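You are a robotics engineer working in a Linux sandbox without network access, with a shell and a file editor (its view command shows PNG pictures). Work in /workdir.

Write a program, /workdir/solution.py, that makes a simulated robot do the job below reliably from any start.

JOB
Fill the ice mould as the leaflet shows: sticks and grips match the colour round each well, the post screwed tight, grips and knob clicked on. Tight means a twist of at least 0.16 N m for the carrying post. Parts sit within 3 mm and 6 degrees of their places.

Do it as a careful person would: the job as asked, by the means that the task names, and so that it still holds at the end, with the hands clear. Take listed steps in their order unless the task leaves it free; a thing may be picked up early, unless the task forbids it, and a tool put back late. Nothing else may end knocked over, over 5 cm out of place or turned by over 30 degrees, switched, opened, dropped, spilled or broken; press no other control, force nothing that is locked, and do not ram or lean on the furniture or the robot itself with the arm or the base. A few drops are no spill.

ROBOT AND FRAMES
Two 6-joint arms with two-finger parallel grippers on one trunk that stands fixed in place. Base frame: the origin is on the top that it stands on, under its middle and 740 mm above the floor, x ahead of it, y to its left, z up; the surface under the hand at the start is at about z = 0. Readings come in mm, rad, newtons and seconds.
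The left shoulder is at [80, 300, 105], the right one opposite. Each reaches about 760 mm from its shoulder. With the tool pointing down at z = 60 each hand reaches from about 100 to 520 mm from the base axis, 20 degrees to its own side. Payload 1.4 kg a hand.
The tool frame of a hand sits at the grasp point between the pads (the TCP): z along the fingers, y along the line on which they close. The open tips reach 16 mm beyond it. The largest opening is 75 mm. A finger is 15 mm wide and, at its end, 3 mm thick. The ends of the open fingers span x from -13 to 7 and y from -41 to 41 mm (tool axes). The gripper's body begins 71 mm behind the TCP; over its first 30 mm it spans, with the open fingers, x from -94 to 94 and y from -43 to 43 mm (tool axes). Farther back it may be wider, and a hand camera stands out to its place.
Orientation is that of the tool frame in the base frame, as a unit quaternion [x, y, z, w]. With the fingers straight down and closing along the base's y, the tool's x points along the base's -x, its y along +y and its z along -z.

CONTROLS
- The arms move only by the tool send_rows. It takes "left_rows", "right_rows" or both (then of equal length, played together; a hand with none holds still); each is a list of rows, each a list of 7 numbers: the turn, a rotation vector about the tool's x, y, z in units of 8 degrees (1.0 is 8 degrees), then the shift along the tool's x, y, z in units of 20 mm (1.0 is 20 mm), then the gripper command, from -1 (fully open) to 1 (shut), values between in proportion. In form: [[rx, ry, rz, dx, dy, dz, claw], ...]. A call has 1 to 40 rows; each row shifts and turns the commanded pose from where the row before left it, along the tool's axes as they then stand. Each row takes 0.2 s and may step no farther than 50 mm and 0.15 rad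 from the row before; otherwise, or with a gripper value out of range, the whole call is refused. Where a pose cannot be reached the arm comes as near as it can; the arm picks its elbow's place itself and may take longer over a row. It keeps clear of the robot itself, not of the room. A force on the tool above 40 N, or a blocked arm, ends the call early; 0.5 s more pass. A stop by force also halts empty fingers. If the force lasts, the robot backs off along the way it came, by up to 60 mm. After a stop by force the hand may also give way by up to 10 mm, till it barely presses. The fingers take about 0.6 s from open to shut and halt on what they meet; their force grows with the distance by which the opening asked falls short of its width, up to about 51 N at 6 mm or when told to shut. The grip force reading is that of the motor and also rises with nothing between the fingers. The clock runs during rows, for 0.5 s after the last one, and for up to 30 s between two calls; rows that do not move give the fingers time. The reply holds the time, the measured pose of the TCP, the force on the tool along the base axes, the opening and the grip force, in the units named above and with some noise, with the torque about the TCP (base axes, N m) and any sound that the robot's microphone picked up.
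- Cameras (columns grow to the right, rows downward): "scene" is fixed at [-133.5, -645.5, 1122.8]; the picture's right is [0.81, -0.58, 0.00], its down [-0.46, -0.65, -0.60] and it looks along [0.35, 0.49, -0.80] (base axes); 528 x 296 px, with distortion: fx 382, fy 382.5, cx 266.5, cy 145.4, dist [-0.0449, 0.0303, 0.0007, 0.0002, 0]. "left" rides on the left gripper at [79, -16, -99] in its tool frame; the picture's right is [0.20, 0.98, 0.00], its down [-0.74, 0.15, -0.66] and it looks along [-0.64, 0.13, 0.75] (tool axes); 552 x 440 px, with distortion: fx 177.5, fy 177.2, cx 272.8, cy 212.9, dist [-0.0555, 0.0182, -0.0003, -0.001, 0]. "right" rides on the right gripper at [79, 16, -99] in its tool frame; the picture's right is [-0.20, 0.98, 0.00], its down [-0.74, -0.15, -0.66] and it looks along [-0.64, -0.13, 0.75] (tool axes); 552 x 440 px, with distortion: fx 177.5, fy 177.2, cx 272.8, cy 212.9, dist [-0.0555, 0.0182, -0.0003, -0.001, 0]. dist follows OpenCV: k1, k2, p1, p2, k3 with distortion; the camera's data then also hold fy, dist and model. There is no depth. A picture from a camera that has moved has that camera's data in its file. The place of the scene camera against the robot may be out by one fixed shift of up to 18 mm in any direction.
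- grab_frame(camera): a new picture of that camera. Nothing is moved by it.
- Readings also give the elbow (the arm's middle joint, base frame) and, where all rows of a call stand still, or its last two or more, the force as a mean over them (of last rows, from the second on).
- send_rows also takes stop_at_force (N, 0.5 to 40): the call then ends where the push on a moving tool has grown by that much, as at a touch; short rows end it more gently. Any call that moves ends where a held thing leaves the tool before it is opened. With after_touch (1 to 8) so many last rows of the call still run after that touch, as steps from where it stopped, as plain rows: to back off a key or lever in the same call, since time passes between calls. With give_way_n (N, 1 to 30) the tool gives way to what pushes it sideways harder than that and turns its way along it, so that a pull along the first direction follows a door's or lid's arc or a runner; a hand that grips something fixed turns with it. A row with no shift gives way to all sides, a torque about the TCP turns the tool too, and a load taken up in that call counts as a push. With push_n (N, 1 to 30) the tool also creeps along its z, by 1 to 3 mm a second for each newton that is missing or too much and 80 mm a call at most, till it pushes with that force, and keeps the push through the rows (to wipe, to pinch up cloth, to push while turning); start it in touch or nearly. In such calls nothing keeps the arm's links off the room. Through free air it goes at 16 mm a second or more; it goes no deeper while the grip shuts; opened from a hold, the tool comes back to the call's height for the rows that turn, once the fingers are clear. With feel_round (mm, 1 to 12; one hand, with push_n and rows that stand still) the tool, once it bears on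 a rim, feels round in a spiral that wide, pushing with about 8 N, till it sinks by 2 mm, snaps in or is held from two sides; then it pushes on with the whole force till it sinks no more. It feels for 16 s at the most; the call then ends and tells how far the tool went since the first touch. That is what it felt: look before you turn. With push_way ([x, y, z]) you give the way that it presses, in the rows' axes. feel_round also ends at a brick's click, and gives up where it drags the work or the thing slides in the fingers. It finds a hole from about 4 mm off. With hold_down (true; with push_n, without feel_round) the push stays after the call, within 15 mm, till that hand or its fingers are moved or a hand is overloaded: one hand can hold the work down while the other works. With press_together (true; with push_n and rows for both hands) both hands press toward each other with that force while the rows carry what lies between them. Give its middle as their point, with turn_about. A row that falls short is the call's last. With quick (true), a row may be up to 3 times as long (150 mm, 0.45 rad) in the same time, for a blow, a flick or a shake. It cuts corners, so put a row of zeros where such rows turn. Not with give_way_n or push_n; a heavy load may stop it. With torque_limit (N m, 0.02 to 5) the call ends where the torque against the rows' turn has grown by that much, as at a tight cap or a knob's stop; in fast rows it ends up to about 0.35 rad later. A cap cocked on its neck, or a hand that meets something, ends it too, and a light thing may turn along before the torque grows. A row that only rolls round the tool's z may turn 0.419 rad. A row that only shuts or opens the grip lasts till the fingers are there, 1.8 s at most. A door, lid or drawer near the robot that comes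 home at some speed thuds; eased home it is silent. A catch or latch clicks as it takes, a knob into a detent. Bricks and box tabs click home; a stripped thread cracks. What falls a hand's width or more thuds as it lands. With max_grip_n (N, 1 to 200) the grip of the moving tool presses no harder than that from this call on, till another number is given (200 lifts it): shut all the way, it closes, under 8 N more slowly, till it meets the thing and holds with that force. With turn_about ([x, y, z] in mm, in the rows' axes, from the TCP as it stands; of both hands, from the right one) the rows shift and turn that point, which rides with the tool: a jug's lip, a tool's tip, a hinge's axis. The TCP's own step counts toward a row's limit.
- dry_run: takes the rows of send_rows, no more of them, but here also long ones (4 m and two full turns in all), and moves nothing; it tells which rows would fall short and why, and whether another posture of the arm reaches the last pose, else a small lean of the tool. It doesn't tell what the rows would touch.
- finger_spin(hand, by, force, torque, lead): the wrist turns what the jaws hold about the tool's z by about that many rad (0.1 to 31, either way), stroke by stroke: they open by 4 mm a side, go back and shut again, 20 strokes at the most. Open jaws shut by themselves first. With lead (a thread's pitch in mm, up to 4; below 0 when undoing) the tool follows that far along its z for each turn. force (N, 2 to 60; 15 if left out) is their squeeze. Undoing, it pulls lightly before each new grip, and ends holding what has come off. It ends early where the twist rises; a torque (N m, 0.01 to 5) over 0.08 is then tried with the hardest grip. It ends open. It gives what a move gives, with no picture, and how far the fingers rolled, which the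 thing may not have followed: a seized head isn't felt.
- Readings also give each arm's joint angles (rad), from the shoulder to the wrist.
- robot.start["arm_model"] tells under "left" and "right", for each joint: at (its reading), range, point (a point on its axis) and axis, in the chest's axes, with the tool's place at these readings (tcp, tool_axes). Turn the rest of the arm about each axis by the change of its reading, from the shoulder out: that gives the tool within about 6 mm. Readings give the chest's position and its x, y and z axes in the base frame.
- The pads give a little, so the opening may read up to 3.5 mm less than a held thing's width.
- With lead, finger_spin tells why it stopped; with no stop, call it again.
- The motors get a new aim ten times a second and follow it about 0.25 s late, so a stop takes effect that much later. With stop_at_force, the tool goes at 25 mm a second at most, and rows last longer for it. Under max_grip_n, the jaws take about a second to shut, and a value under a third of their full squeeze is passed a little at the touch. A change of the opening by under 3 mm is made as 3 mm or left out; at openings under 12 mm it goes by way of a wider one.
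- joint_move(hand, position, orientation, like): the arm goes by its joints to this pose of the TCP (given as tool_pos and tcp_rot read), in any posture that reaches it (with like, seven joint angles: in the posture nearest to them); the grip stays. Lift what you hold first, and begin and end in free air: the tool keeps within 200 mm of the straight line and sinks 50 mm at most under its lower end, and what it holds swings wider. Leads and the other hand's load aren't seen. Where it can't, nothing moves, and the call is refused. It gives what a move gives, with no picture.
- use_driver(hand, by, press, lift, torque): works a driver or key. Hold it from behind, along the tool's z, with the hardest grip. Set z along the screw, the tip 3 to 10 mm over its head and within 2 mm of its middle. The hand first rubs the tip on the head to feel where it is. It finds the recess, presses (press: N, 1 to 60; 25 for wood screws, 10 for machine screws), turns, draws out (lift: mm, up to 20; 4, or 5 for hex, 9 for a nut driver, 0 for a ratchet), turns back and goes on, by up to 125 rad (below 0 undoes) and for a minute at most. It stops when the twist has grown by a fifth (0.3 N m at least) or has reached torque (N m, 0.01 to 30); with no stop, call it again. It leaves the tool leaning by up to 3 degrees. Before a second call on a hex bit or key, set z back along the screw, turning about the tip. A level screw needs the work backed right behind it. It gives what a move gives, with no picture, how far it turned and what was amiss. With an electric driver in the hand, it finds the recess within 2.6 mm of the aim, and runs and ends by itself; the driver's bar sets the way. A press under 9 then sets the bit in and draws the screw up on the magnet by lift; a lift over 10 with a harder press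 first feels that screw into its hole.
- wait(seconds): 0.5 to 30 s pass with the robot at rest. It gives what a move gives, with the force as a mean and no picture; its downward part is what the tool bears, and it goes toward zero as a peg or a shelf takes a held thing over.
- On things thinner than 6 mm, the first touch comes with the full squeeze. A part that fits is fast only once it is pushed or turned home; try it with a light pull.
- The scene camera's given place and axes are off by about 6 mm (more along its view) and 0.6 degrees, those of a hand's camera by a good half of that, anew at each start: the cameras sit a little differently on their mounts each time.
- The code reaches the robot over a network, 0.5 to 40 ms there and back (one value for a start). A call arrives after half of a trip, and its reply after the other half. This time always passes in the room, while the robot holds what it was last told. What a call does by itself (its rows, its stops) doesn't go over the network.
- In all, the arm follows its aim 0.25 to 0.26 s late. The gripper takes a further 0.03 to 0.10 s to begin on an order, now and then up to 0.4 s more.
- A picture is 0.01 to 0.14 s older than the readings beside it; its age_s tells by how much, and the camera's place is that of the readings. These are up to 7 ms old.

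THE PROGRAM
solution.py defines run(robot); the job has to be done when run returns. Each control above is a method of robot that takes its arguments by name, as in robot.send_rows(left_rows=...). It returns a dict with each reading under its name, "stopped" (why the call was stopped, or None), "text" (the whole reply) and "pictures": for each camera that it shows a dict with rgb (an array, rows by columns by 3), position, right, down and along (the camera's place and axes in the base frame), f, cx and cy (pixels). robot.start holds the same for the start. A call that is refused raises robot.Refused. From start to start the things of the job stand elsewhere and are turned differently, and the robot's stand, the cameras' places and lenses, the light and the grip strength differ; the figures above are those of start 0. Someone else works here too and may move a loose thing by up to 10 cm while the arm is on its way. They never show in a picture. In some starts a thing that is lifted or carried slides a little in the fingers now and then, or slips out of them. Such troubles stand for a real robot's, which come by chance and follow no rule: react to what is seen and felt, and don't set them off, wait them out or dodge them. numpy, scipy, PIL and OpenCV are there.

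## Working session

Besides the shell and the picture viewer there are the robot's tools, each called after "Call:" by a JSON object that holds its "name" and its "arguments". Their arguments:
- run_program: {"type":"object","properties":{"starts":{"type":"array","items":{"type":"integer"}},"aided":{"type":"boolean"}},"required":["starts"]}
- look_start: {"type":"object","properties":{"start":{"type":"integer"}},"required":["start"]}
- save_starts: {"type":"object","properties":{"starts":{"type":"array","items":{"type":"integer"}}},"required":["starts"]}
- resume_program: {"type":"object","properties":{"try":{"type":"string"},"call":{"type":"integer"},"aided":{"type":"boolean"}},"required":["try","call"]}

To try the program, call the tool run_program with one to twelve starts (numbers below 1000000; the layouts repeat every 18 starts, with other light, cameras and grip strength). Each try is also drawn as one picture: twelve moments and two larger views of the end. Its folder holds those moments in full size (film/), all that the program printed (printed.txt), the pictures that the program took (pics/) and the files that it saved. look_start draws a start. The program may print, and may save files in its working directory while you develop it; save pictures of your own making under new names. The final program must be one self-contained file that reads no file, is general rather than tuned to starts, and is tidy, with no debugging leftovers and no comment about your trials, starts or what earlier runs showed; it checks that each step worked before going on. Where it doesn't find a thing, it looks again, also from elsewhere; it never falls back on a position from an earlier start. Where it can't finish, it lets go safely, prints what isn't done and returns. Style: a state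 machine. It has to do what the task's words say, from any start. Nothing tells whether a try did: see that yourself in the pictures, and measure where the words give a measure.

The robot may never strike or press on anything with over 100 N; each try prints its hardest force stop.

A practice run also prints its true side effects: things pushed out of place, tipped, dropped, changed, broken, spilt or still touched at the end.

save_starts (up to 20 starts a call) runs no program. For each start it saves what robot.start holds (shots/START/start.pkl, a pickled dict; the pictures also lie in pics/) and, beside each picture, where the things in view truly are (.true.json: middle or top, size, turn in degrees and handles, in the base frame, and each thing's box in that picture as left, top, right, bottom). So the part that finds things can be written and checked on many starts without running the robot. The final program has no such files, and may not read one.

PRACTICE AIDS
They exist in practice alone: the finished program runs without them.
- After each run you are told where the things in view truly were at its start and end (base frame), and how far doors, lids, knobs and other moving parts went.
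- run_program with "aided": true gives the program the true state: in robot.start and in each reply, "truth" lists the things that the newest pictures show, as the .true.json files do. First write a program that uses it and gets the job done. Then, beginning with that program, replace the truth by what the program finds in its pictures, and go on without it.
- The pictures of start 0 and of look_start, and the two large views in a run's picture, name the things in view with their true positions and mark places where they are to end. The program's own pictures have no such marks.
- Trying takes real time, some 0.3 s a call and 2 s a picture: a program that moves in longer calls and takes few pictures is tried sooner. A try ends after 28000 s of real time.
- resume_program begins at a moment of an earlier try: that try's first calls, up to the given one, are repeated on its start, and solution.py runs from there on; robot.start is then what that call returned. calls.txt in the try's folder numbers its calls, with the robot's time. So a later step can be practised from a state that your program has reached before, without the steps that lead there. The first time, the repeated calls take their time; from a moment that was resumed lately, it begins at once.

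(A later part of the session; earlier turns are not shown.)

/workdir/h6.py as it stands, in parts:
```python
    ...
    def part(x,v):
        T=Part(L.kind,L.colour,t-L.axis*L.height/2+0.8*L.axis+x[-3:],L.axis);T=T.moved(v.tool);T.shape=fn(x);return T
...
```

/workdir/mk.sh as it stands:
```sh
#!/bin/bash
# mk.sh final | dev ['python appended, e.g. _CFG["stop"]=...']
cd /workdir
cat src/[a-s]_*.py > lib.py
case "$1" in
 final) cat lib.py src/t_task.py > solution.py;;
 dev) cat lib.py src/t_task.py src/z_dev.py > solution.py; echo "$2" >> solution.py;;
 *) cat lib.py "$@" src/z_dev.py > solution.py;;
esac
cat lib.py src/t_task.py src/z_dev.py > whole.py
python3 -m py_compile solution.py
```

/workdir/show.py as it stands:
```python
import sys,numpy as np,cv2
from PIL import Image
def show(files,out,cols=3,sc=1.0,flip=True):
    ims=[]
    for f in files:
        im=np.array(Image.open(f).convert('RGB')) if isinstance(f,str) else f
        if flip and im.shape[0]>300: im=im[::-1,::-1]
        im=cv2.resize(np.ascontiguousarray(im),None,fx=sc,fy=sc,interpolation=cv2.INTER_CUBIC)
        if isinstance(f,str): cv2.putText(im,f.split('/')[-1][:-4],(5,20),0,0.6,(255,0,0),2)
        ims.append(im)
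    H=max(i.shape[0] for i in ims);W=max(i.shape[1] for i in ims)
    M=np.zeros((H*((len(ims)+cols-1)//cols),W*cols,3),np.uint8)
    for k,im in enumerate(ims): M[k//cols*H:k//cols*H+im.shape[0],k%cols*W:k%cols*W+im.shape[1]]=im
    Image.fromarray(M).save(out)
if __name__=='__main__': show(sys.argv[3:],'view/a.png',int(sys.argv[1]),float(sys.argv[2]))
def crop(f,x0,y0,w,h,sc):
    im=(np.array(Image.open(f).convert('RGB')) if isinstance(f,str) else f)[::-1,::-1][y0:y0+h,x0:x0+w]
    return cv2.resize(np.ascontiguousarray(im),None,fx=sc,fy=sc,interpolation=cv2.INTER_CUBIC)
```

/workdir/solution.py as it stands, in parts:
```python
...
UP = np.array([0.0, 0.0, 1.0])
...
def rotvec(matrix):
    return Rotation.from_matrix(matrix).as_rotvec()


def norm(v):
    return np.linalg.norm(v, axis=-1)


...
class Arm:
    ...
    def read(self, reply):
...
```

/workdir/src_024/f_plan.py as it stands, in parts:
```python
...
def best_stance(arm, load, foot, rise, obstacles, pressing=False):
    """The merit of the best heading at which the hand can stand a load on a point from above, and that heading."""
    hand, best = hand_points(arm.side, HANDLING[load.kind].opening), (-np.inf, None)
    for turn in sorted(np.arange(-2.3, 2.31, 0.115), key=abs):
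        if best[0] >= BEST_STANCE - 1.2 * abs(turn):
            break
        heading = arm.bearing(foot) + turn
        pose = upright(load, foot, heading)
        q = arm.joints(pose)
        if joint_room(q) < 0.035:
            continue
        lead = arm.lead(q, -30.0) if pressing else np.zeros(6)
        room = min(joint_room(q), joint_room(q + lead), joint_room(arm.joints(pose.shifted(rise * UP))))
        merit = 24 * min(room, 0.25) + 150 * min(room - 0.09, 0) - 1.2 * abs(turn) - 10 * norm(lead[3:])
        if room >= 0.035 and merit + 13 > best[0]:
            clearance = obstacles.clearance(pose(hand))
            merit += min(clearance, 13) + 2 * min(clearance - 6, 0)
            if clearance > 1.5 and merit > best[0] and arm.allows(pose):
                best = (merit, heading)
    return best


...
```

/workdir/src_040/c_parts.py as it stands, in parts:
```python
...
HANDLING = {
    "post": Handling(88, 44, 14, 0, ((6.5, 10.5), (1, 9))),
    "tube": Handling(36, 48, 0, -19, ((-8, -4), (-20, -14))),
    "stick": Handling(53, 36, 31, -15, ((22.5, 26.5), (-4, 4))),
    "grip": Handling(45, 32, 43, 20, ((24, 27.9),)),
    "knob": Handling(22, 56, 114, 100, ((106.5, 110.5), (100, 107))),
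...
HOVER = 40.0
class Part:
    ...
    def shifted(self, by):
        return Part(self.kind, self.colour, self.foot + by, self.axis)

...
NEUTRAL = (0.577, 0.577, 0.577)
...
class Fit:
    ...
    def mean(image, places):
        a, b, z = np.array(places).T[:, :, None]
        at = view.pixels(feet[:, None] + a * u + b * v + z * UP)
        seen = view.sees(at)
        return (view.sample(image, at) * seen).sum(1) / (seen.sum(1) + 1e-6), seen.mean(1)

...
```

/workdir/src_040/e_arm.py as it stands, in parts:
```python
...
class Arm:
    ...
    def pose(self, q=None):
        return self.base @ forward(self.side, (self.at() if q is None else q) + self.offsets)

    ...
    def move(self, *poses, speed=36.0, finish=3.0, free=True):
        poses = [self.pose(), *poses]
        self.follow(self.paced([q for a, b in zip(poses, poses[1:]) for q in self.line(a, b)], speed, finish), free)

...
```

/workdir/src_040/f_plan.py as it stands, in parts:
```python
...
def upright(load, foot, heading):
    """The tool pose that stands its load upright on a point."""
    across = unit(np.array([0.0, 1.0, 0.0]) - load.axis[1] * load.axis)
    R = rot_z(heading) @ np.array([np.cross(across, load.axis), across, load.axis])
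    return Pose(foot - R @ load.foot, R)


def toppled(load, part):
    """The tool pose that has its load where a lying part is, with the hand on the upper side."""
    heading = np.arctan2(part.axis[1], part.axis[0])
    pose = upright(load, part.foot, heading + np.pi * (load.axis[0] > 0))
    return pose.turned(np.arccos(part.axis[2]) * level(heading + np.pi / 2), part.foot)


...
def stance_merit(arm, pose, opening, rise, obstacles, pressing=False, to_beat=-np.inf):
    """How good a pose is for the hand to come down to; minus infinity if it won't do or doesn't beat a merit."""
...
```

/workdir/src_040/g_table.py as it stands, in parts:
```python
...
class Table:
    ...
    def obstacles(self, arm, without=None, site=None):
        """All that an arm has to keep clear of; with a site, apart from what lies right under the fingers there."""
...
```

```bash
cd /workdir && cat src/f_plan.py src/g_table.py
```

```text
# ---------------------------------------------------------------- keeping clear

TRANSIT_MARGINS = ((22.0, 60), (17.0, 120), (12.0, 200), (8.0, 300))   # each with the number of waypoints to be tried


class Obstacles:
    """Upright cylinders (x, y, radius, top) on the table."""

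    def __init__(self, cylinders):
        self.cylinders = np.array(cylinders, float)

    def clearance(self, points):
        low, high = points.min(0), points.max(0)
        x, y, radius, top = self.cylinders.T
        reach = radius + 30
        x, y, radius, top = self.cylinders[(x > low[0] - reach) & (x < high[0] + reach) & (y > low[1] - reach)
                                           & (y < high[1] + reach) & (top > low[2] - 30)].T
        aside, above = np.sqrt((points[:, :1] - x) ** 2 + (points[:, 1:2] - y) ** 2) - radius, points[:, 2:] - top
        apart = np.where((aside > 0) & (above > 0), np.sqrt(aside ** 2 + above ** 2), np.maximum(aside, above))
        return min(apart.min(initial=30.0), low[2] - TRAY_TOP)


def wall(point, heading, top):
    """A cylinder so wide that it fills all that lies beyond a point."""
    return [*(point[:2] + 1e5 * level(heading)[:2]), 1e5, top]


def route(arm, goal, obstacles, random):
    """Corners of a short joint path to the goal along which the hand and its load keep clear."""
    shape, ends = arm.shape(), np.array([arm.at(), goal])
    end_poses = [arm.pose(q) for q in ends]
    end_room = [obstacles.clearance(pose(shape)) for pose in end_poses]
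    scale = np.array([400.0, 400, 350, 220, 200, 130])
    raised = [arm.joints(pose.shifted(lift * UP)) for pose in end_poses for lift in (20, 45, 75, 110)]
    raised += [arm.joints(end_poses[0].toward(end_poses[1], share).shifted(lift * UP))
               for share in (0.25, 0.5, 0.75) for lift in (0, 45, 100)]

    def free(q):
        pose = arm.pose(q)
        near_ends = [room - 1.5 + margin / 160 * max(norm(pose.p - end.p) - 25, 0) for room, end in zip(end_room, end_poses)]
        return obstacles.clearance(pose(shape)) >= min(margin, *near_ends)

    def open_between(a, b):
        count = int(norm((b - a) * scale) / 9) + 1
        return all(free(a + (b - a) * ((k * 0.618 + 0.5) % 1)) for k in range(count + count // 2))

    for margin, count in TRANSIT_MARGINS:
        if open_between(*ends):
            return [goal]
        nodes = [*ends, *(q for q in raised if joint_room(q) > 0.05 and free(q))]
        for _ in range(30 * count):
            if len(nodes) == count:
                break
            q = ends[0] + np.clip(random.uniform(-0.3, 1.3), 0, 1) * (ends[1] - ends[0])
            q = nodes[random.integers(len(nodes))] if random.random() < 0.3 else q
            q = q + random.normal(size=6) * random.uniform(10, 50 + count / 5) / scale
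            if joint_room(q) > 0.07 and free(q):
                nodes.append(q)
        nodes, checked = np.array(nodes), set()
        cost = norm((nodes[:, None] - nodes) * scale) ** (1.0 + count / 600) + 40   # in a maze, short hops do better
        for _ in range(3 * count):
            length, before = dijkstra(cost, indices=0, return_predecessors=True)
            if length[1] >= 1e9:
                break
            path = [1]
            while path[-1]:
                path.append(before[path[-1]])
            for a, b in zip(path, path[1:]):
                if (a, b) not in checked and not open_between(nodes[a], nodes[b]):
                    cost[a, b] = cost[b, a] = 1e9
                    break
                checked.add((a, b))
            else:
                return list(nodes[path[-2::-1]])
    raise Trouble("no clear way for the %s arm" % arm.side)


# ---------------------------------------------------------------- choosing poses

BEST_STANCE = 19.0


def upright(load, foot, heading):
    """The tool pose that stands its load upright on a point."""
    across = unit(np.array([0.0, 1.0, 0.0]) - load.axis[1] * load.axis)
    R = rot_z(heading) @ np.array([np.cross(across, load.axis), across, load.axis])
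    return Pose(foot - R @ load.foot, R)


def toppled(load, part):
    """The tool pose that has its load where a lying part is, with the hand on the upper side."""
    heading = np.arctan2(part.axis[1], part.axis[0])
    pose = upright(load, part.foot, heading + np.pi * (load.axis[0] > 0))
    return pose.turned(np.arccos(part.axis[2]) * level(heading + np.pi / 2), part.foot)


def held(part, lean, share=1.0):
    """The part in the frame of a tool that has taken it with this lean, at a share of the usual height."""
    axis = attitude(0.0, lean).T @ UP
    return Part(part.kind, part.colour, PAD - share * HANDLING[part.kind].grasp * axis, axis)


def stance_merit(arm, pose, opening, rise, obstacles, pressing=False, to_beat=-np.inf):
    """How good a pose is for the hand to come down to; minus infinity if it won't do or doesn't beat a merit."""
    q = arm.joints(pose)
    if joint_room(q) < 0.035:
        return -np.inf
    lead = arm.lead(q, -30.0) if pressing else np.zeros(6)
    room = min(joint_room(q), joint_room(q + lead), joint_room(arm.joints(pose.shifted(rise * UP))))
    merit = 24 * min(room, 0.25) + 150 * min(room - 0.09, 0) - 10 * norm(lead[3:]) - 5 * arm.doubt(pose)
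    if room < 0.035 or merit + 13 <= to_beat:
        return -np.inf
    clearance = obstacles.clearance(pose(hand_points(arm.side, opening)))
    sight = obstacles.clearance(pose(np.linspace(PAD, arm.mount.p, 16)[4:]))
    merit += min(clearance, 13) + 2 * min(clearance - 6, 0) + 0.25 * np.clip(sight - 5, -12, 0)
    return merit if clearance > 1.5 and merit > to_beat and arm.allows(pose) else -np.inf


def best_stance(arm, load, foot, rise, obstacles, pressing=False):
    """The merit of the best heading at which the hand can stand a load on a point from above, and that heading."""
    best = (-np.inf, None)
    for turn in sorted(np.arange(-2.3, 2.31, 0.115), key=abs):
        heading, cost = arm.bearing(foot) + turn, 1.2 * abs(turn)
        if best[0] >= BEST_STANCE - cost:
            break
        merit = stance_merit(arm, upright(load, foot, heading), HANDLING[load.kind].opening, rise, obstacles, pressing, best[0] + cost)
        if merit - cost > best[0]:
            best = (merit - cost, heading)
    return best


def widest_sweep(arm, post, obstacles):
    """How the arm can turn the post farthest in one stroke: the angle, the post in the tool's frame, the headings."""
    hand, best = hand_points(arm.side, HANDLING["post"].opening), (0.0, None, None)
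    for lean in np.arange(0.1, 0.9, 0.07):
        load, run = held(post, lean), []
        for heading in arm.bearing(post.foot) + np.arange(2.4, -2.5, -0.1):
            pose = upright(load, post.foot, heading)
            fits = joint_room(arm.joints(pose)) > 0.08 and obstacles.clearance(pose(hand)) > 12
            run = run + [heading] if fits else []
            if len(run) > 5 and run[0] - run[-1] > best[0] + 0.05:
                if joint_room(arm.joints(upright(load, post.foot + (HOVER + 5) * UP, np.mean(run)))) > 0.07:
                    best = (run[0] - run[-1], load, run)
    return best


def viewpoint(arm, foci, spread, earlier, obstacles, random):
    """Joint positions from which the camera shows most of the table round some points, apart from the earlier views."""
    x, y = np.meshgrid(np.arange(110, 540, 30.0), np.arange(-600, 560, 30.0))
    cells, foci = np.stack([x, y, np.full_like(x, TRAY_TOP)], -1).reshape(-1, 3), np.array(foci)
    wanted = np.exp(-(norm((cells[:, None] - foci)[..., :2]).min(1) / spread) ** 2 / 2)
    for view in earlier:
        wanted *= 1 - 0.8 * shown_well(view, cells, view.pose)
    shape, best = arm.shape(), (0.0, None)
    for _ in range(400):
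        place = random.uniform([130, foci[:, 1].min() - 1.5 * spread, 110], [440, foci[:, 1].max() + 1.5 * spread, 250])
        pose = Pose(place, attitude(arm.bearing(place) + random.uniform(-1.0, 1.0), random.uniform(0.0, 0.5)))
        q, camera = arm.joints(pose), pose @ arm.mount
        if joint_room(q) < 0.12:
            continue
        gain = wanted @ shown_well(arm.view, cells, camera) / (1 + 0.08 * norm(q - arm.at()))
        gain *= np.prod([1 - np.exp(-(norm(camera.p - view.pose.p) / 60) ** 2) for view in earlier])
        if gain > best[0] and obstacles.clearance(pose(shape)) > 26:
            best = (gain, q)
    if best[1] is None:
        raise Trouble("the %s arm has no place to look from" % arm.side)
    return best[1]


def shown_well(view, cells, camera):
    """From 0 to 1, how well a camera at this pose shows things that stand on the cells."""
    toward = camera.p - cells
    aside = 14 * unit(np.cross(UP, toward))
    inside = [view.sees(view.pixels(cells + height * UP + s * aside, camera)) for height in (10, 55, 105) for s in (1, -1)]
    return np.mean(inside, 0) ** 3 * (toward[:, 2] > 0.66 * norm(toward)) * np.minimum(240 / norm(toward), 1)


def calibration_poses(arm, block, done, count, obstacles, random):
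    """Joint positions, as unlike each other and the done ones as can be, from which the rings are in view."""
    shape, found = arm.shape(), []
    rings = np.vstack([block.well(np.arange(6)) + aside for aside in 22 * level(np.arange(4) * np.pi / 2)])
    for _ in range(6000):
        pose = Pose(block.centre + random.uniform([-130, -130, 50], [70, 130, 170]),
                    attitude(arm.bearing(block.centre) + random.uniform(-1.1, 1.1), random.uniform(0, 0.65)))
        camera = pose @ arm.mount
        toward = camera.p - block.centre
        if norm(toward) > 260 or toward[2] < 0.6 * norm(toward) or joint_room(arm.joints(pose)) < 0.1:
            continue
        if arm.view.sees(arm.view.pixels(rings, camera)).mean() > 0.9 and obstacles.clearance(pose(shape)) > 26:
            found.append(arm.joints(pose))
        if len(found) == 200:
            break
    if len(found) < count:
        raise Trouble("the %s arm can't get the block in view" % arm.side)
    found, chosen = np.array(found), [arm.at(), *done]
    for _ in range(count):
        chosen.append(found[norm((found[:, None] - np.array(chosen)) * [1, 2, 2, 1.5, 1.5, 0.7]).min(1).argmax()])
    chosen, tour = chosen[-count:], [arm.at()]
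    while chosen:
        tour.append(chosen.pop(int(np.argmin([norm(q - tour[-1]) for q in chosen]))))
    return tour[1:]


# ---------------------------------------------------------------- what is where

Site = namedtuple("Site", "kind well")   # the well is None for the block's middle
POST = Site("post", None)
SITES = [POST, *(Site(kind, k) for kind in ("tube", "stick", "grip") for k in range(6)), Site("knob", None)]
TRAY_SIDE = {"post": "right", "tube": "left", "stick": "left", "grip": "right", "knob": "right"}
PARKED = {side: Pose([210, 470 * s, 220], attitude(0.85 * s, 0.3)) for side, s in SIDE.items()}


def in_block(site, height):
    """A point on a site's axis, in the block's frame."""
    return height * UP + (0 if site.well is None else WELL_CIRCLE * level(site.well * np.pi / 3))


class Table:
    """What is known of the things on the table."""

    def __init__(self):
        self.block, self.votes, self.begun = None, np.zeros((6, 3)), False
        self.loose, self.vacated, self.seen, self.filled = [], [], [], []

    def colour(self, site):
        return COLOURS[self.votes[site.well].argmax()] if site.kind in ("stick", "grip") else None

    def seated(self, site):
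        """The part that belongs on a site, in the block's frame."""
        return Part(site.kind, self.colour(site), in_block(site, HANDLING[site.kind].seat))

    def solids(self, without=None):
        return [*(part for part in self.loose if part is not without),
                *(self.seated(site).moved(self.block.frame()) for site in self.filled)]

    def perched(self, site):
        """The loose parts that stand right on a site."""
        return [part for part in self.loose if norm((part.foot - self.block.frame()(in_block(site, 0)))[:2]) < 10]

    def next_sites(self):
        """The empty sites of the first step that isn't finished."""
        empty = [site for site in SITES if site not in self.filled]
        return [site for site in empty if site.kind == empty[0].kind]

    def missing(self, load=None):
        """How many parts of each kind and colour are needed but not found."""
        needed = Counter((site.kind, self.colour(site)) for site in SITES if site not in self.filled)
        return needed - Counter((part.kind, part.colour) for part in [*self.loose, load] if part)

    def bounds(self):
        """Two corners of the area that the block and the parts take up."""
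        spread = np.array([self.block.centre + BLOCK_RADIUS * level(heading) for heading in (0.0, np.pi / 2, -np.pi / 2)]
                          + [foot + [15, 0, 0] for foot in self.seen])
        return spread.min(0), spread.max(0)

    def obstacles(self, arm, without=None, site=None):
        """All that an arm has to keep clear of; with a site, apart from what lies right under the fingers there."""
        other = -SIDE[arm.side]
        unseen = max([TRAY_TOP + SHAPES[kind][-1][2] for kind, _ in self.missing(arm.load)], default=0)
        cylinders = [[*arm.foot[:2], 60, 115], [*arm.foot[:2], 38, 180], [60, 300 * other, 70, 500], [210, 470 * other, 140, 500],
                     [0, 0, 60, 600], wall(np.zeros(2), np.pi, 600)]   # the robot itself and its camera's pole
        if self.block is None:
            return Obstacles([*cylinders, wall(np.zeros(2), 0.0, unseen)])
        centre, (low, high) = self.block.centre, self.bounds()
        cylinders += [wall(high + 25, 0.0, 60), wall(high + 60, 0.0, 600)]
        cylinders += [wall(high + 70, np.pi / 2, 100), wall(low - 70, -np.pi / 2, 100)]
        cylinders += [wall(centre + 125 * level(heading), heading, unseen) for heading in np.pi / 2 * np.arange(1, 4)]
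        top = BLOCK_TOP + (unseen if self.begun else 0) - (12 if site else 0)
        cylinders += [[*centre[:2], BLOCK_RADIUS + 1, top], [*centre[:2], 5, BLOCK_TOP + 15]]
        for part in self.solids(without):
            if not site or norm((part.foot - self.block.frame()(in_block(site, 0)))[:2]) > 5:
                cylinders += part.cylinders()
        return Obstacles(cylinders)

    def find_block(self, view):
        """The block's frame from a search of the whole picture, with the wells numbered as before; or None."""
        seated = [self.seated(site) for site in self.filled]
        frame = find_block(view, seated, self.block.turn if self.block else 0.0)
        if frame is None:
            return None
        votes = ring_colours(view, frame, [part.moved(frame) for part in seated])
        steps = max((0, 1, -1), key=lambda k: (np.roll(votes, -k, 0) * self.votes).sum())
        return frame @ Pose(np.zeros(3), rot_z(steps * np.pi / 3))

    def refit(self, view, part, aside=4.0, reaches=(7, 5, 3, 2), start=0.0):
        sunk = -1 if part.lies() else COLLAR.get(part.kind, -1)
        return Fit(view, part.shifted(start), standing(aside, 1.0), self.solids(part), sunk, reaches)

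    def seek(self, view, part):
        """The part's fit at its known place, or else a good one close by."""
        fit = self.refit(view, part)
        if fit.agreed < 0.5 and fit.shown > 0.4:
            starts = np.vstack([10 * k * level(np.arange(6 * k) * np.pi / (3 * k)) for k in (1, 2)])
            near = max((self.refit(view, part, start=start) for start in starts), key=lambda fit: fit.agreed * (fit.shown > 0.5))
            fit = near if near.shown > 0.5 and near.agreed > 0.68 else fit
        return fit

    def review(self, view, parts):
        """Corrects the places of parts that the picture shows well; forgets those that are gone, and gives them."""
        gone = []
        for part in (part for part in parts if steep(view, part.foot)):
            fit = self.seek(view, part)
            if fit.shown > 0.7 and fit.agreed < 0.3:
                gone.append(part)
            elif fit.shown > 0.7 and fit.agreed > 0.68 and norm(fit.part.foot - part.foot) > 6:
                part.foot = fit.part.foot
        self.loose = [part for part in self.loose if part not in gone]
        return gone

    def places(self, step):
        """A grid over the table, and over the bare block once a part may have got there."""
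        x, y = np.meshgrid(np.arange(70, 600, step), np.arange(-640, 560, step), indexing="ij")
        places = np.stack([x, y, np.full_like(x, TRAY_TOP)], -1).reshape(-1, 3)
        on_block = norm((places - self.block.centre)[:, :2]) < BLOCK_RADIUS + 5
        places[on_block, 2] = BLOCK_TOP
        return places if self.begun and not self.filled else places[~on_block]

    def search(self, views, kinds):
        for (kind, colour), count in sorted(self.missing().items(), key=lambda item: item[0][1] is None):
            if kind in kinds:
                found = search_parts(views, kind, colour, count, self.solids(), self.places(3.0))
                self.loose += found
                self.seen += [part.foot for part in found]

    def search_fallen(self, views):
        places, (low, high) = self.places(4.0), self.bounds()
        places = places[(places[:, 0] < high[0] + 25) & (places[:, 1] > low[1] - 70) & (places[:, 1] < high[1] + 70)]
        return max((search_fallen(views, kind, colour, self.solids(), places) for kind, colour in self.missing()),
                   key=lambda found: found[0])

    def take(self, part):
        self.loose.remove(part)
        self.begun = True
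        if part.kind not in COLLAR and not part.lies() and part.foot[2] < BLOCK_TOP:
            self.vacated.append(part.foot)

    def free_spots(self):
        """Flat places: on the trays where something has stood, or on the block while that is bare."""
        if not self.filled:
            return list(self.block.frame()(25 * level(np.pi / 6 + np.arange(6) * np.pi / 3)))
        return [spot for spot in self.vacated if all(norm((spot - part.foot)[:2]) > part.radius + 28 for part in self.loose)]


# ---------------------------------------------------------------- choosing the next move

# A part is taken by an arm with the tool at a pose, and brought to a site, stood on a spot, or laid down as shown.
Move = namedtuple("Move", "merit side part grasp site spot laid", defaults=(None,) * 6)
NO_MOVE = Move(-np.inf)
GOOD_MOVE, FAIR_MOVE = 11.0, 0.0
LEANS = np.arange(-0.32, 0.85, 0.07)


def placing_stance(table, arm, load, site, spot, part=None):
    """The best stance for bringing a load to a site or spot; the part is that load while it still stands on the table."""
    obstacles = table.obstacles(arm, without=part, site=site)
    if site is None:
        return best_stance(arm, load, spot, HOVER, obstacles)
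    handling, clicking = HANDLING[site.kind], site.kind in CLICKING
    lowest = handling.seat - 2 if clicking else handling.steps[-1][0]
    return best_stance(arm, load, table.block.frame()(in_block(site, lowest)), max(handling.entry + 20 - lowest, HOVER),
                       obstacles, clicking)


def best_move(table, arm, parts, site, spot, liked_lean):
    """The best way for one arm to bring one of the parts to a site or spot; nearer parts are tried first."""
    best, placing = NO_MOVE, {}
    for part in sorted(parts, key=lambda part: norm(part.foot - arm.foot)):
        obstacles = table.obstacles(arm, without=part)
        for lean in sorted(LEANS, key=lambda lean: abs(lean - liked_lean)):
            load, cost = held(part, lean), 8 * abs(lean - liked_lean)
            if best.merit > BEST_STANCE - 2 - cost:
                break
            if lean not in placing:
                placing[lean] = placing_stance(table, arm, load, site, spot, part)[0]
            if placing[lean] - cost > best.merit:
                merit, heading = best_stance(arm, load, part.foot, HOVER, obstacles)
                if min(merit, placing[lean]) - cost > best.merit:
                    best = Move(min(merit, placing[lean]) - cost, arm.side, part, upright(load, part.foot, heading), site, spot)
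        if best.merit >= min(GOOD_MOVE, max(placing.values()) - 3):
            break
    return best


def lying_stances(table, arms, part, lying, most_lean):
    """The ways of having a part in the hand as it lies or would lie: each as its merit, the arm and the load."""
    for arm in arms.values():
        obstacles = table.obstacles(arm, without=part)
        for share, lean, way in product((1.0, 0.72, 0.55), np.arange(0.7, most_lean, 0.1), (1, -1)):
            load = held(part, way * lean, share)
            merit = stance_merit(arm, toppled(load, lying).shifted(7 * UP), HANDLING[part.kind].opening, HOVER, obstacles)
            if merit > -np.inf:
                yield merit, arm, load


def righting_move(table, arms, part, lying):
    """The best way to take a part, lying so, with such a lean that a turn of the hand stands it on a free spot."""
    best = NO_MOVE
    for (merit, arm, load), spot in product(lying_stances(table, arms, part, lying, 1.55), table.free_spots()):
        if merit > best.merit:
            merit = min(merit, placing_stance(table, arm, load, None, spot, part)[0])
            best = Move(merit, arm.side, part, toppled(load, lying), None, spot) if merit > best.merit else best
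    return best


def fallen_move(table, arms, part):
    """Stands a lying part up; or first lays it on a free spot so that this can be done."""
    best, takings = righting_move(table, arms, part, part), list(lying_stances(table, arms, part, part, 2.45))
    obstacles = {side: table.obstacles(arm, without=part) for side, arm in arms.items()}
    for spot, heading in product(table.free_spots(), np.arange(12) * np.pi / 6):
        laid = part.laid(spot, heading)
        if best.merit > FAIR_MOVE or obstacles["left"].clearance(laid.surface() + 10 * UP) < 7:
            continue
        move = NO_MOVE
        for merit, arm, load in takings:
            pose = toppled(load, laid).shifted(7 * UP)
            merit = min(merit, stance_merit(arm, pose, HANDLING[part.kind].opening, HOVER, obstacles[arm.side], to_beat=move.merit))
            move = Move(merit, arm.side, part, toppled(load, part), laid=laid) if merit > move.merit else move
        if move.merit > best.merit and righting_move(table, arms, part, laid).merit > FAIR_MOVE + 2:
            best = move
    if best.side is None:
        raise Trouble("no arm can stand the fallen %s up" % part)
    return best


def next_move(table, arms, liked_lean):
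    """Fills the farthest empty site first; where no arm reaches both part and site, one hands it on to the other."""
    sites = table.next_sites()
    near = arms[TRAY_SIDE[sites[0].kind]]
    far = arms[OTHER[near.side]]
    site = max(sites, key=lambda site: (len(table.perched(site)), norm(table.block.frame()(in_block(site, 0)) - near.foot)))
    parts = table.perched(site) or [part for part in table.loose if (part.kind, part.colour) == (site.kind, table.colour(site))]
    if all(part.lies() for part in parts):
        return fallen_move(table, arms, parts[0])
    parts = [part for part in parts if not part.lies()]
    best = best_move(table, near, parts, site, None, liked_lean)
    if best.merit < GOOD_MOVE - 4:
        best = max(best, best_move(table, far, parts, site, None, liked_lean), key=lambda move: move.merit)
    if best.merit >= FAIR_MOVE:
        return best
    for giver, taker in ((near, near), (near, far), (far, near)):
        for spot in sorted(table.free_spots(), key=lambda spot: max(norm(spot - giver.foot), norm(spot - taker.foot)))[:3]:
            if best_move(table, taker, [Part(site.kind, table.colour(site), spot)], site, None, liked_lean).merit > FAIR_MOVE + 2:
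                relay = best_move(table, giver, parts, None, spot, liked_lean)
                if relay.merit > FAIR_MOVE:
                    return relay
    if best.side is None:
        raise Trouble("no arm can bring the %s to its place" % table.seated(site))
    return best
```

```bash
cd /workdir && ./mk.sh final && wc solution.py && awk 'length>130' solution.py | wc -l && awk '{print length}' solution.py | sort -n | tail -5 && python3 - <<'E'
import ast,re,collections
s=open('solution.py').read()
t=ast.parse(s)
names=set()
for n in ast.walk(t):
    if isinstance(n,(ast.FunctionDef,ast.ClassDef)): names.add(n.name)
    if isinstance(n,ast.Name) and isinstance(n.ctx,ast.Store): names.add(n.id)
    if isinstance(n,ast.Attribute) and isinstance(n.ctx,ast.Store): names.add(n.attr)
    if isinstance(n,ast.alias): names.add(n.asname or n.name)
    if isinstance(n,ast.arg): names.add(n.arg)
print([n for n in names if len(re.findall(r'\b'+re.escape(n)+r'\b',s))<2])
# per function unused locals / args
for f in ast.walk(t):
    if isinstance(f,ast.FunctionDef):
        st={n.id for n in ast.walk(f) if isinstance(n,ast.Name) and isinstance(n.ctx,ast.Store)}|{a.arg for a in f.args.args}
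        ld={n.id for n in ast.walk(f) if isinstance(n,ast.Name) and isinstance(n.ctx,ast.Load)}
        u=st-ld-{'_','self'}
        if u: print(f.name,u)
ld={n.attr for n in ast.walk(t) if isinstance(n,ast.Attribute) and isinstance(n.ctx,ast.Load)}
print({n.attr for n in ast.walk(t) if isinstance(n,ast.Attribute) and isinstance(n.ctx,ast.Store)}-ld)
E
grep -n "open(\|truth\|pickle\|_CFG" solution.py; python3 -m pyflakes solution.py 2>&1 | head; cat off.py | head -40; cat q_end.py | head -30
```

```text
  2031  12781 101962 solution.py
6
132
132
133
135
145
['__str__', 'release', 'choose', 'screw', 'align', 'carry', '__call__', '__matmul__', 'pick', 'check', 'find_fallen']
set()
python3.13: No module named pyflakes
from whole import *
import whole
import pickle,glob,sys,time
from show import show
np.set_printoptions(precision=2,suppress=True,linewidth=200)
class Run:
    def __init__(s,name):
        s.dir=sorted(glob.glob('/workdir/runs/%s/'%name))[0];f=open(s.dir+'rec.pkl','rb');s.calls={};s.looks={};s.states=[];n=None;pend=[]
        while True:
            try: x=pickle.load(f)
            except Exception: break
            if x[0]=='start': s.start=x[2]
            elif x[0]=='note':
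                if n is None: n=x[2]['n']
                if x[1]=='look': s.looks[x[2]['n']]=x[2]['data']
                if x[1]=='state': s.states.append(x[2])
            else: n=(n or 0)+1;s.calls[n]=x
    def job(s,n):
        st=[x for x in s.states if x['n']<=n][-1];j=whole._loads(st['job']);j.state=st["state"];j.table.__dict__.setdefault("begun",True);[a.__dict__.setdefault("mishaps",[]) for a in j.arms.values()];return j
    def view(s,n):
        d=whole._loads(s.looks[n]);r=s.calls[n][2];v=View(r['pictures'][d['side']]);v.__dict__.update(d);v.free*=hand_mask(v,v.mount);v.truth=r.get('truth');v.n=n;return v
    def q(s,n,side): return np.delete(np.array(s.calls[n][2][side+'_joint angles']),2)
    def commands(s,n):
        """joint commands of the rows of call n (valid while never astray)"""
        out=None;cmd={h:forward(h,np.delete(np.array(s.start[h+'_joint angles']),2)) for h in SIDE}
        st=[x for x in s.states if x['n']<n][-1];j=whole._loads(st['job']);cmd={h:a.command for h,a in j.arms.items()}
        for k in range(st['n']+1,n+1):
            name,kw,r=s.calls[k]
            if name=="joint_move": cmd[kw["hand"]]=Pose(kw["position"],Rotation.from_quat(kw["orientation"]).as_matrix())
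            if name=='send_rows':
                h='left' if 'left_rows' in kw else 'right';out=[]
                for row in kw[h+'_rows']:
                    cmd[h]=cmd[h]@Pose(np.array(row[3:6])*20,rot(np.radians(8)*np.array(row[:3])));out.append(inverse(h,cmd[h]))
        return h,np.array(out)
def draw(v,curves,sc=2,pose=None,box=None,col=(255,0,0)):
    im=cv2.resize(np.clip(v.rgb,0,255).astype(np.uint8),None,fx=sc,fy=sc,interpolation=cv2.INTER_CUBIC)
    for k,X in enumerate(curves):
        if len(X)==0: continue
        uv=v.pixels(X,pose) if X.shape[-1]==3 else X
        for u in uv:
"""q_end.py RUNPREFIX..: true stick offsets from the well, when the last stick is in and at the end"""
from off import *
import os
rows=[]
def offs(T):
    b=[t for t in T if 'block' in t['name']][0];W=np.array(b['centre'][:2])+64*level(np.radians(b['yaw']+120)+np.arange(6)*np.pi/3)[:,:2]
    near=lambda k,w:min((t for t in T if k in t['name']),key=lambda t:norm(np.array(t['centre'][:2])-w))
    S,U=(np.array([near(k,w)['centre'][:2]-w for w in W]) for k in('stick','tube'))
    ok=norm(U)<5;d=np.clip(U[ok].mean(0),-.5,.5)*.7
    return np.column_stack([S-d,U-d,[near('stick',w)['tilt'] for w in W]])
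for d in sorted(sum((glob.glob('runs/%s*'%p) for p in sys.argv[1:]),[])):
    R=Run(os.path.basename(d));n1=None
    for s in R.states:
        if s['state']=='PICK':
            m=whole._loads(s['job']).move
            if m.part.kind=='grip': n1=s['n'];break
    if n1 is None: continue
    a,e=offs(R.calls[n1][2]['truth']),offs(R.calls[max(R.calls)][2]['truth'])
    rows+=[r for r in np.hstack([a,e]) if norm(r[:4])<9 and norm(r[5:9])<9]
x=np.array(rows);print(len(x))
for k,l in((0,'stick first'),(2,'tube first'),(5,'stick end'),(7,'tube end')): print(l,'sd',x[:,k:k+2].std(0),np.percentile(norm(x[:,k:k+2]),[50,75,90,97,100]),'over 2.7:',(norm(x[:,k:k+2])>2.7).sum())
for k,l in((0,'first'),(5,'end')): print(l,'stick-tube',sorted(Counter(norm(x[:,k:k+2]-x[:,k+2:k+4]).round(1).tolist()).items()))
print('tilts',Counter(x[:,4].tolist()),Counter(x[:,9].tolist()))
print('corr',[np.corrcoef(x[:,k],x[:,5+k])[0,1].round(2) for k in(0,1)],'change sd',(x[:,5:7]-x[:,:2]).std(0))
m=norm(x[:,:2])<1.3;print('well centred first',m.sum(),'end',np.percentile(norm(x[m,5:7]),[50,75,90,97,100]))
np.save('/tmp/end.npy',x)
```

```bash
cd /workdir && awk 'length>130 {print FILENAME": "FNR": "$0}' src/[a-t]_*.py
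```

```text
src/c_parts.py: 113:         return np.array([self.foot + height * self.axis + radius * radial, np.cross(self.axis, radial), radial + facing * self.axis])
src/c_parts.py: 133:     ("tube", None): (NEUTRAL, 250, 400, 0.13), ("knob", None): (NEUTRAL, 170, 450, 0.09), ("post", None): (NEUTRAL, 130, 450, 0.11),
src/c_parts.py: 285:     around = [(0, b, z) for b in (-out, out) for z in heights] + [(-out, 0, high), (-0.7 * out, 0.7 * out, high), (-0.7 * out, -0.7 * out, high)]
src/e_arm.py: 114:         return sum(norm((pose.p - other.p) * [1, 1, 0.3]) < 28 and norm(rotvec(pose.R @ other.R.T)) < 0.2 for other in self.mishaps)
src/f_plan.py: 126:         merit = stance_merit(arm, upright(load, foot, heading), HANDLING[load.kind].opening, rise, obstacles, pressing, best[0] + cost)
src/g_table.py: 213:             merit = min(merit, stance_merit(arm, pose, HANDLING[part.kind].opening, HOVER, obstacles[arm.side], to_beat=move.merit))
```

```bash
cd /workdir && python3 - <<'E'
import re
def sub(f,a,b):
    s=open(f).read(); assert s.count(a)==1,(f,a); open(f,'w').write(s.replace(a,b))
sub('src/c_parts.py',"""        return np.array([self.foot + height * self.axis + radius * radial, np.cross(self.axis, radial), radial + facing * self.axis])""",
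"""        points = self.foot + height * self.axis + radius * radial
        return np.array([points, np.cross(self.axis, radial), radial + facing * self.axis])""")
sub('src/c_parts.py',"""    ("tube", None): (NEUTRAL, 250, 400, 0.13), ("knob", None): (NEUTRAL, 170, 450, 0.09), ("post", None): (NEUTRAL, 130, 450, 0.11),""",
"""    ("tube", None): (NEUTRAL, 250, 400, 0.13), ("knob", None): (NEUTRAL, 170, 450, 0.09),
    ("post", None): (NEUTRAL, 130, 450, 0.11),""")
sub('src/c_parts.py',"""    around = [(0, b, z) for b in (-out, out) for z in heights] + [(-out, 0, high), (-0.7 * out, 0.7 * out, high), (-0.7 * out, -0.7 * out, high)]
    outside, _ = mean(like, around + [(out, 0, -2)] * 2)""",
"""    behind = [(-out, 0, high), (-0.7 * out, 0.7 * out, high), (-0.7 * out, -0.7 * out, high)]
    outside, _ = mean(like, [(0, b, z) for b in (-out, out) for z in heights] + behind + [(out, 0, -2)] * 2)""")
sub('src/e_arm.py',"""        return sum(norm((pose.p - other.p) * [1, 1, 0.3]) < 28 and norm(rotvec(pose.R @ other.R.T)) < 0.2 for other in self.mishaps)""",
"""        return sum(norm((pose.p - other.p) * [1, 1, 0.3]) < 28 and norm(rotvec(pose.R @ other.R.T)) < 0.2
                   for other in self.mishaps)""")
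sub('src/f_plan.py',"""        merit = stance_merit(arm, upright(load, foot, heading), HANDLING[load.kind].opening, rise, obstacles, pressing, best[0] + cost)""",
"""        pose = upright(load, foot, heading)
        merit = stance_merit(arm, pose, HANDLING[load.kind].opening, rise, obstacles, pressing, best[0] + cost)""")
sub('src/g_table.py',"""            pose = toppled(load, laid).shifted(7 * UP)
            merit = min(merit, stance_merit(arm, pose, HANDLING[part.kind].opening, HOVER, obstacles[arm.side], to_beat=move.merit))""",
"""            pose, opening = toppled(load, laid).shifted(7 * UP), HANDLING[part.kind].opening
            merit = min(merit, stance_merit(arm, pose, opening, HOVER, obstacles[arm.side], to_beat=move.merit))""")
E
./mk.sh final && awk 'length>130' solution.py | wc -l && md5sum solution.py && cp solution.py sol_final_a.py && python3 -c "import solution" && sed -n 1,12p mock.py | cut -c1-150
```

```text
0
de1e2422d3482bdd8a2104e871b51900  solution.py
"""kinematic mock: true layout, no vision"""
import sys,json,glob,pickle,time,numpy as np
src=open('/workdir/lib.py').read()+open('/workdir/src/t_task.py').read()
S={'__name__':'sol'};exec(compile(src,'solution.py','exec'),S);globals().update({k:v for k,v in S.items() if not k.startswith('__')})
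np.set_printoptions(precision=2,suppress=True,linewidth=200)
def layout(s,shift=(0,0)):
    T={}
    for f in glob.glob(f'/workdir/shots/{s}/pics/*.true.json'):
        for t in json.load(open(f))['things']: T[(t['name'],tuple(t['centre']))]=t
    T=list(T.values());b=[t for t in T if 'block' in t['name']][0];B=Block(b['centre'][0]+shift[0],b['centre'][1]+shift[1],np.radians(b['yaw']+120))
    P=[]
    for t in T:
```

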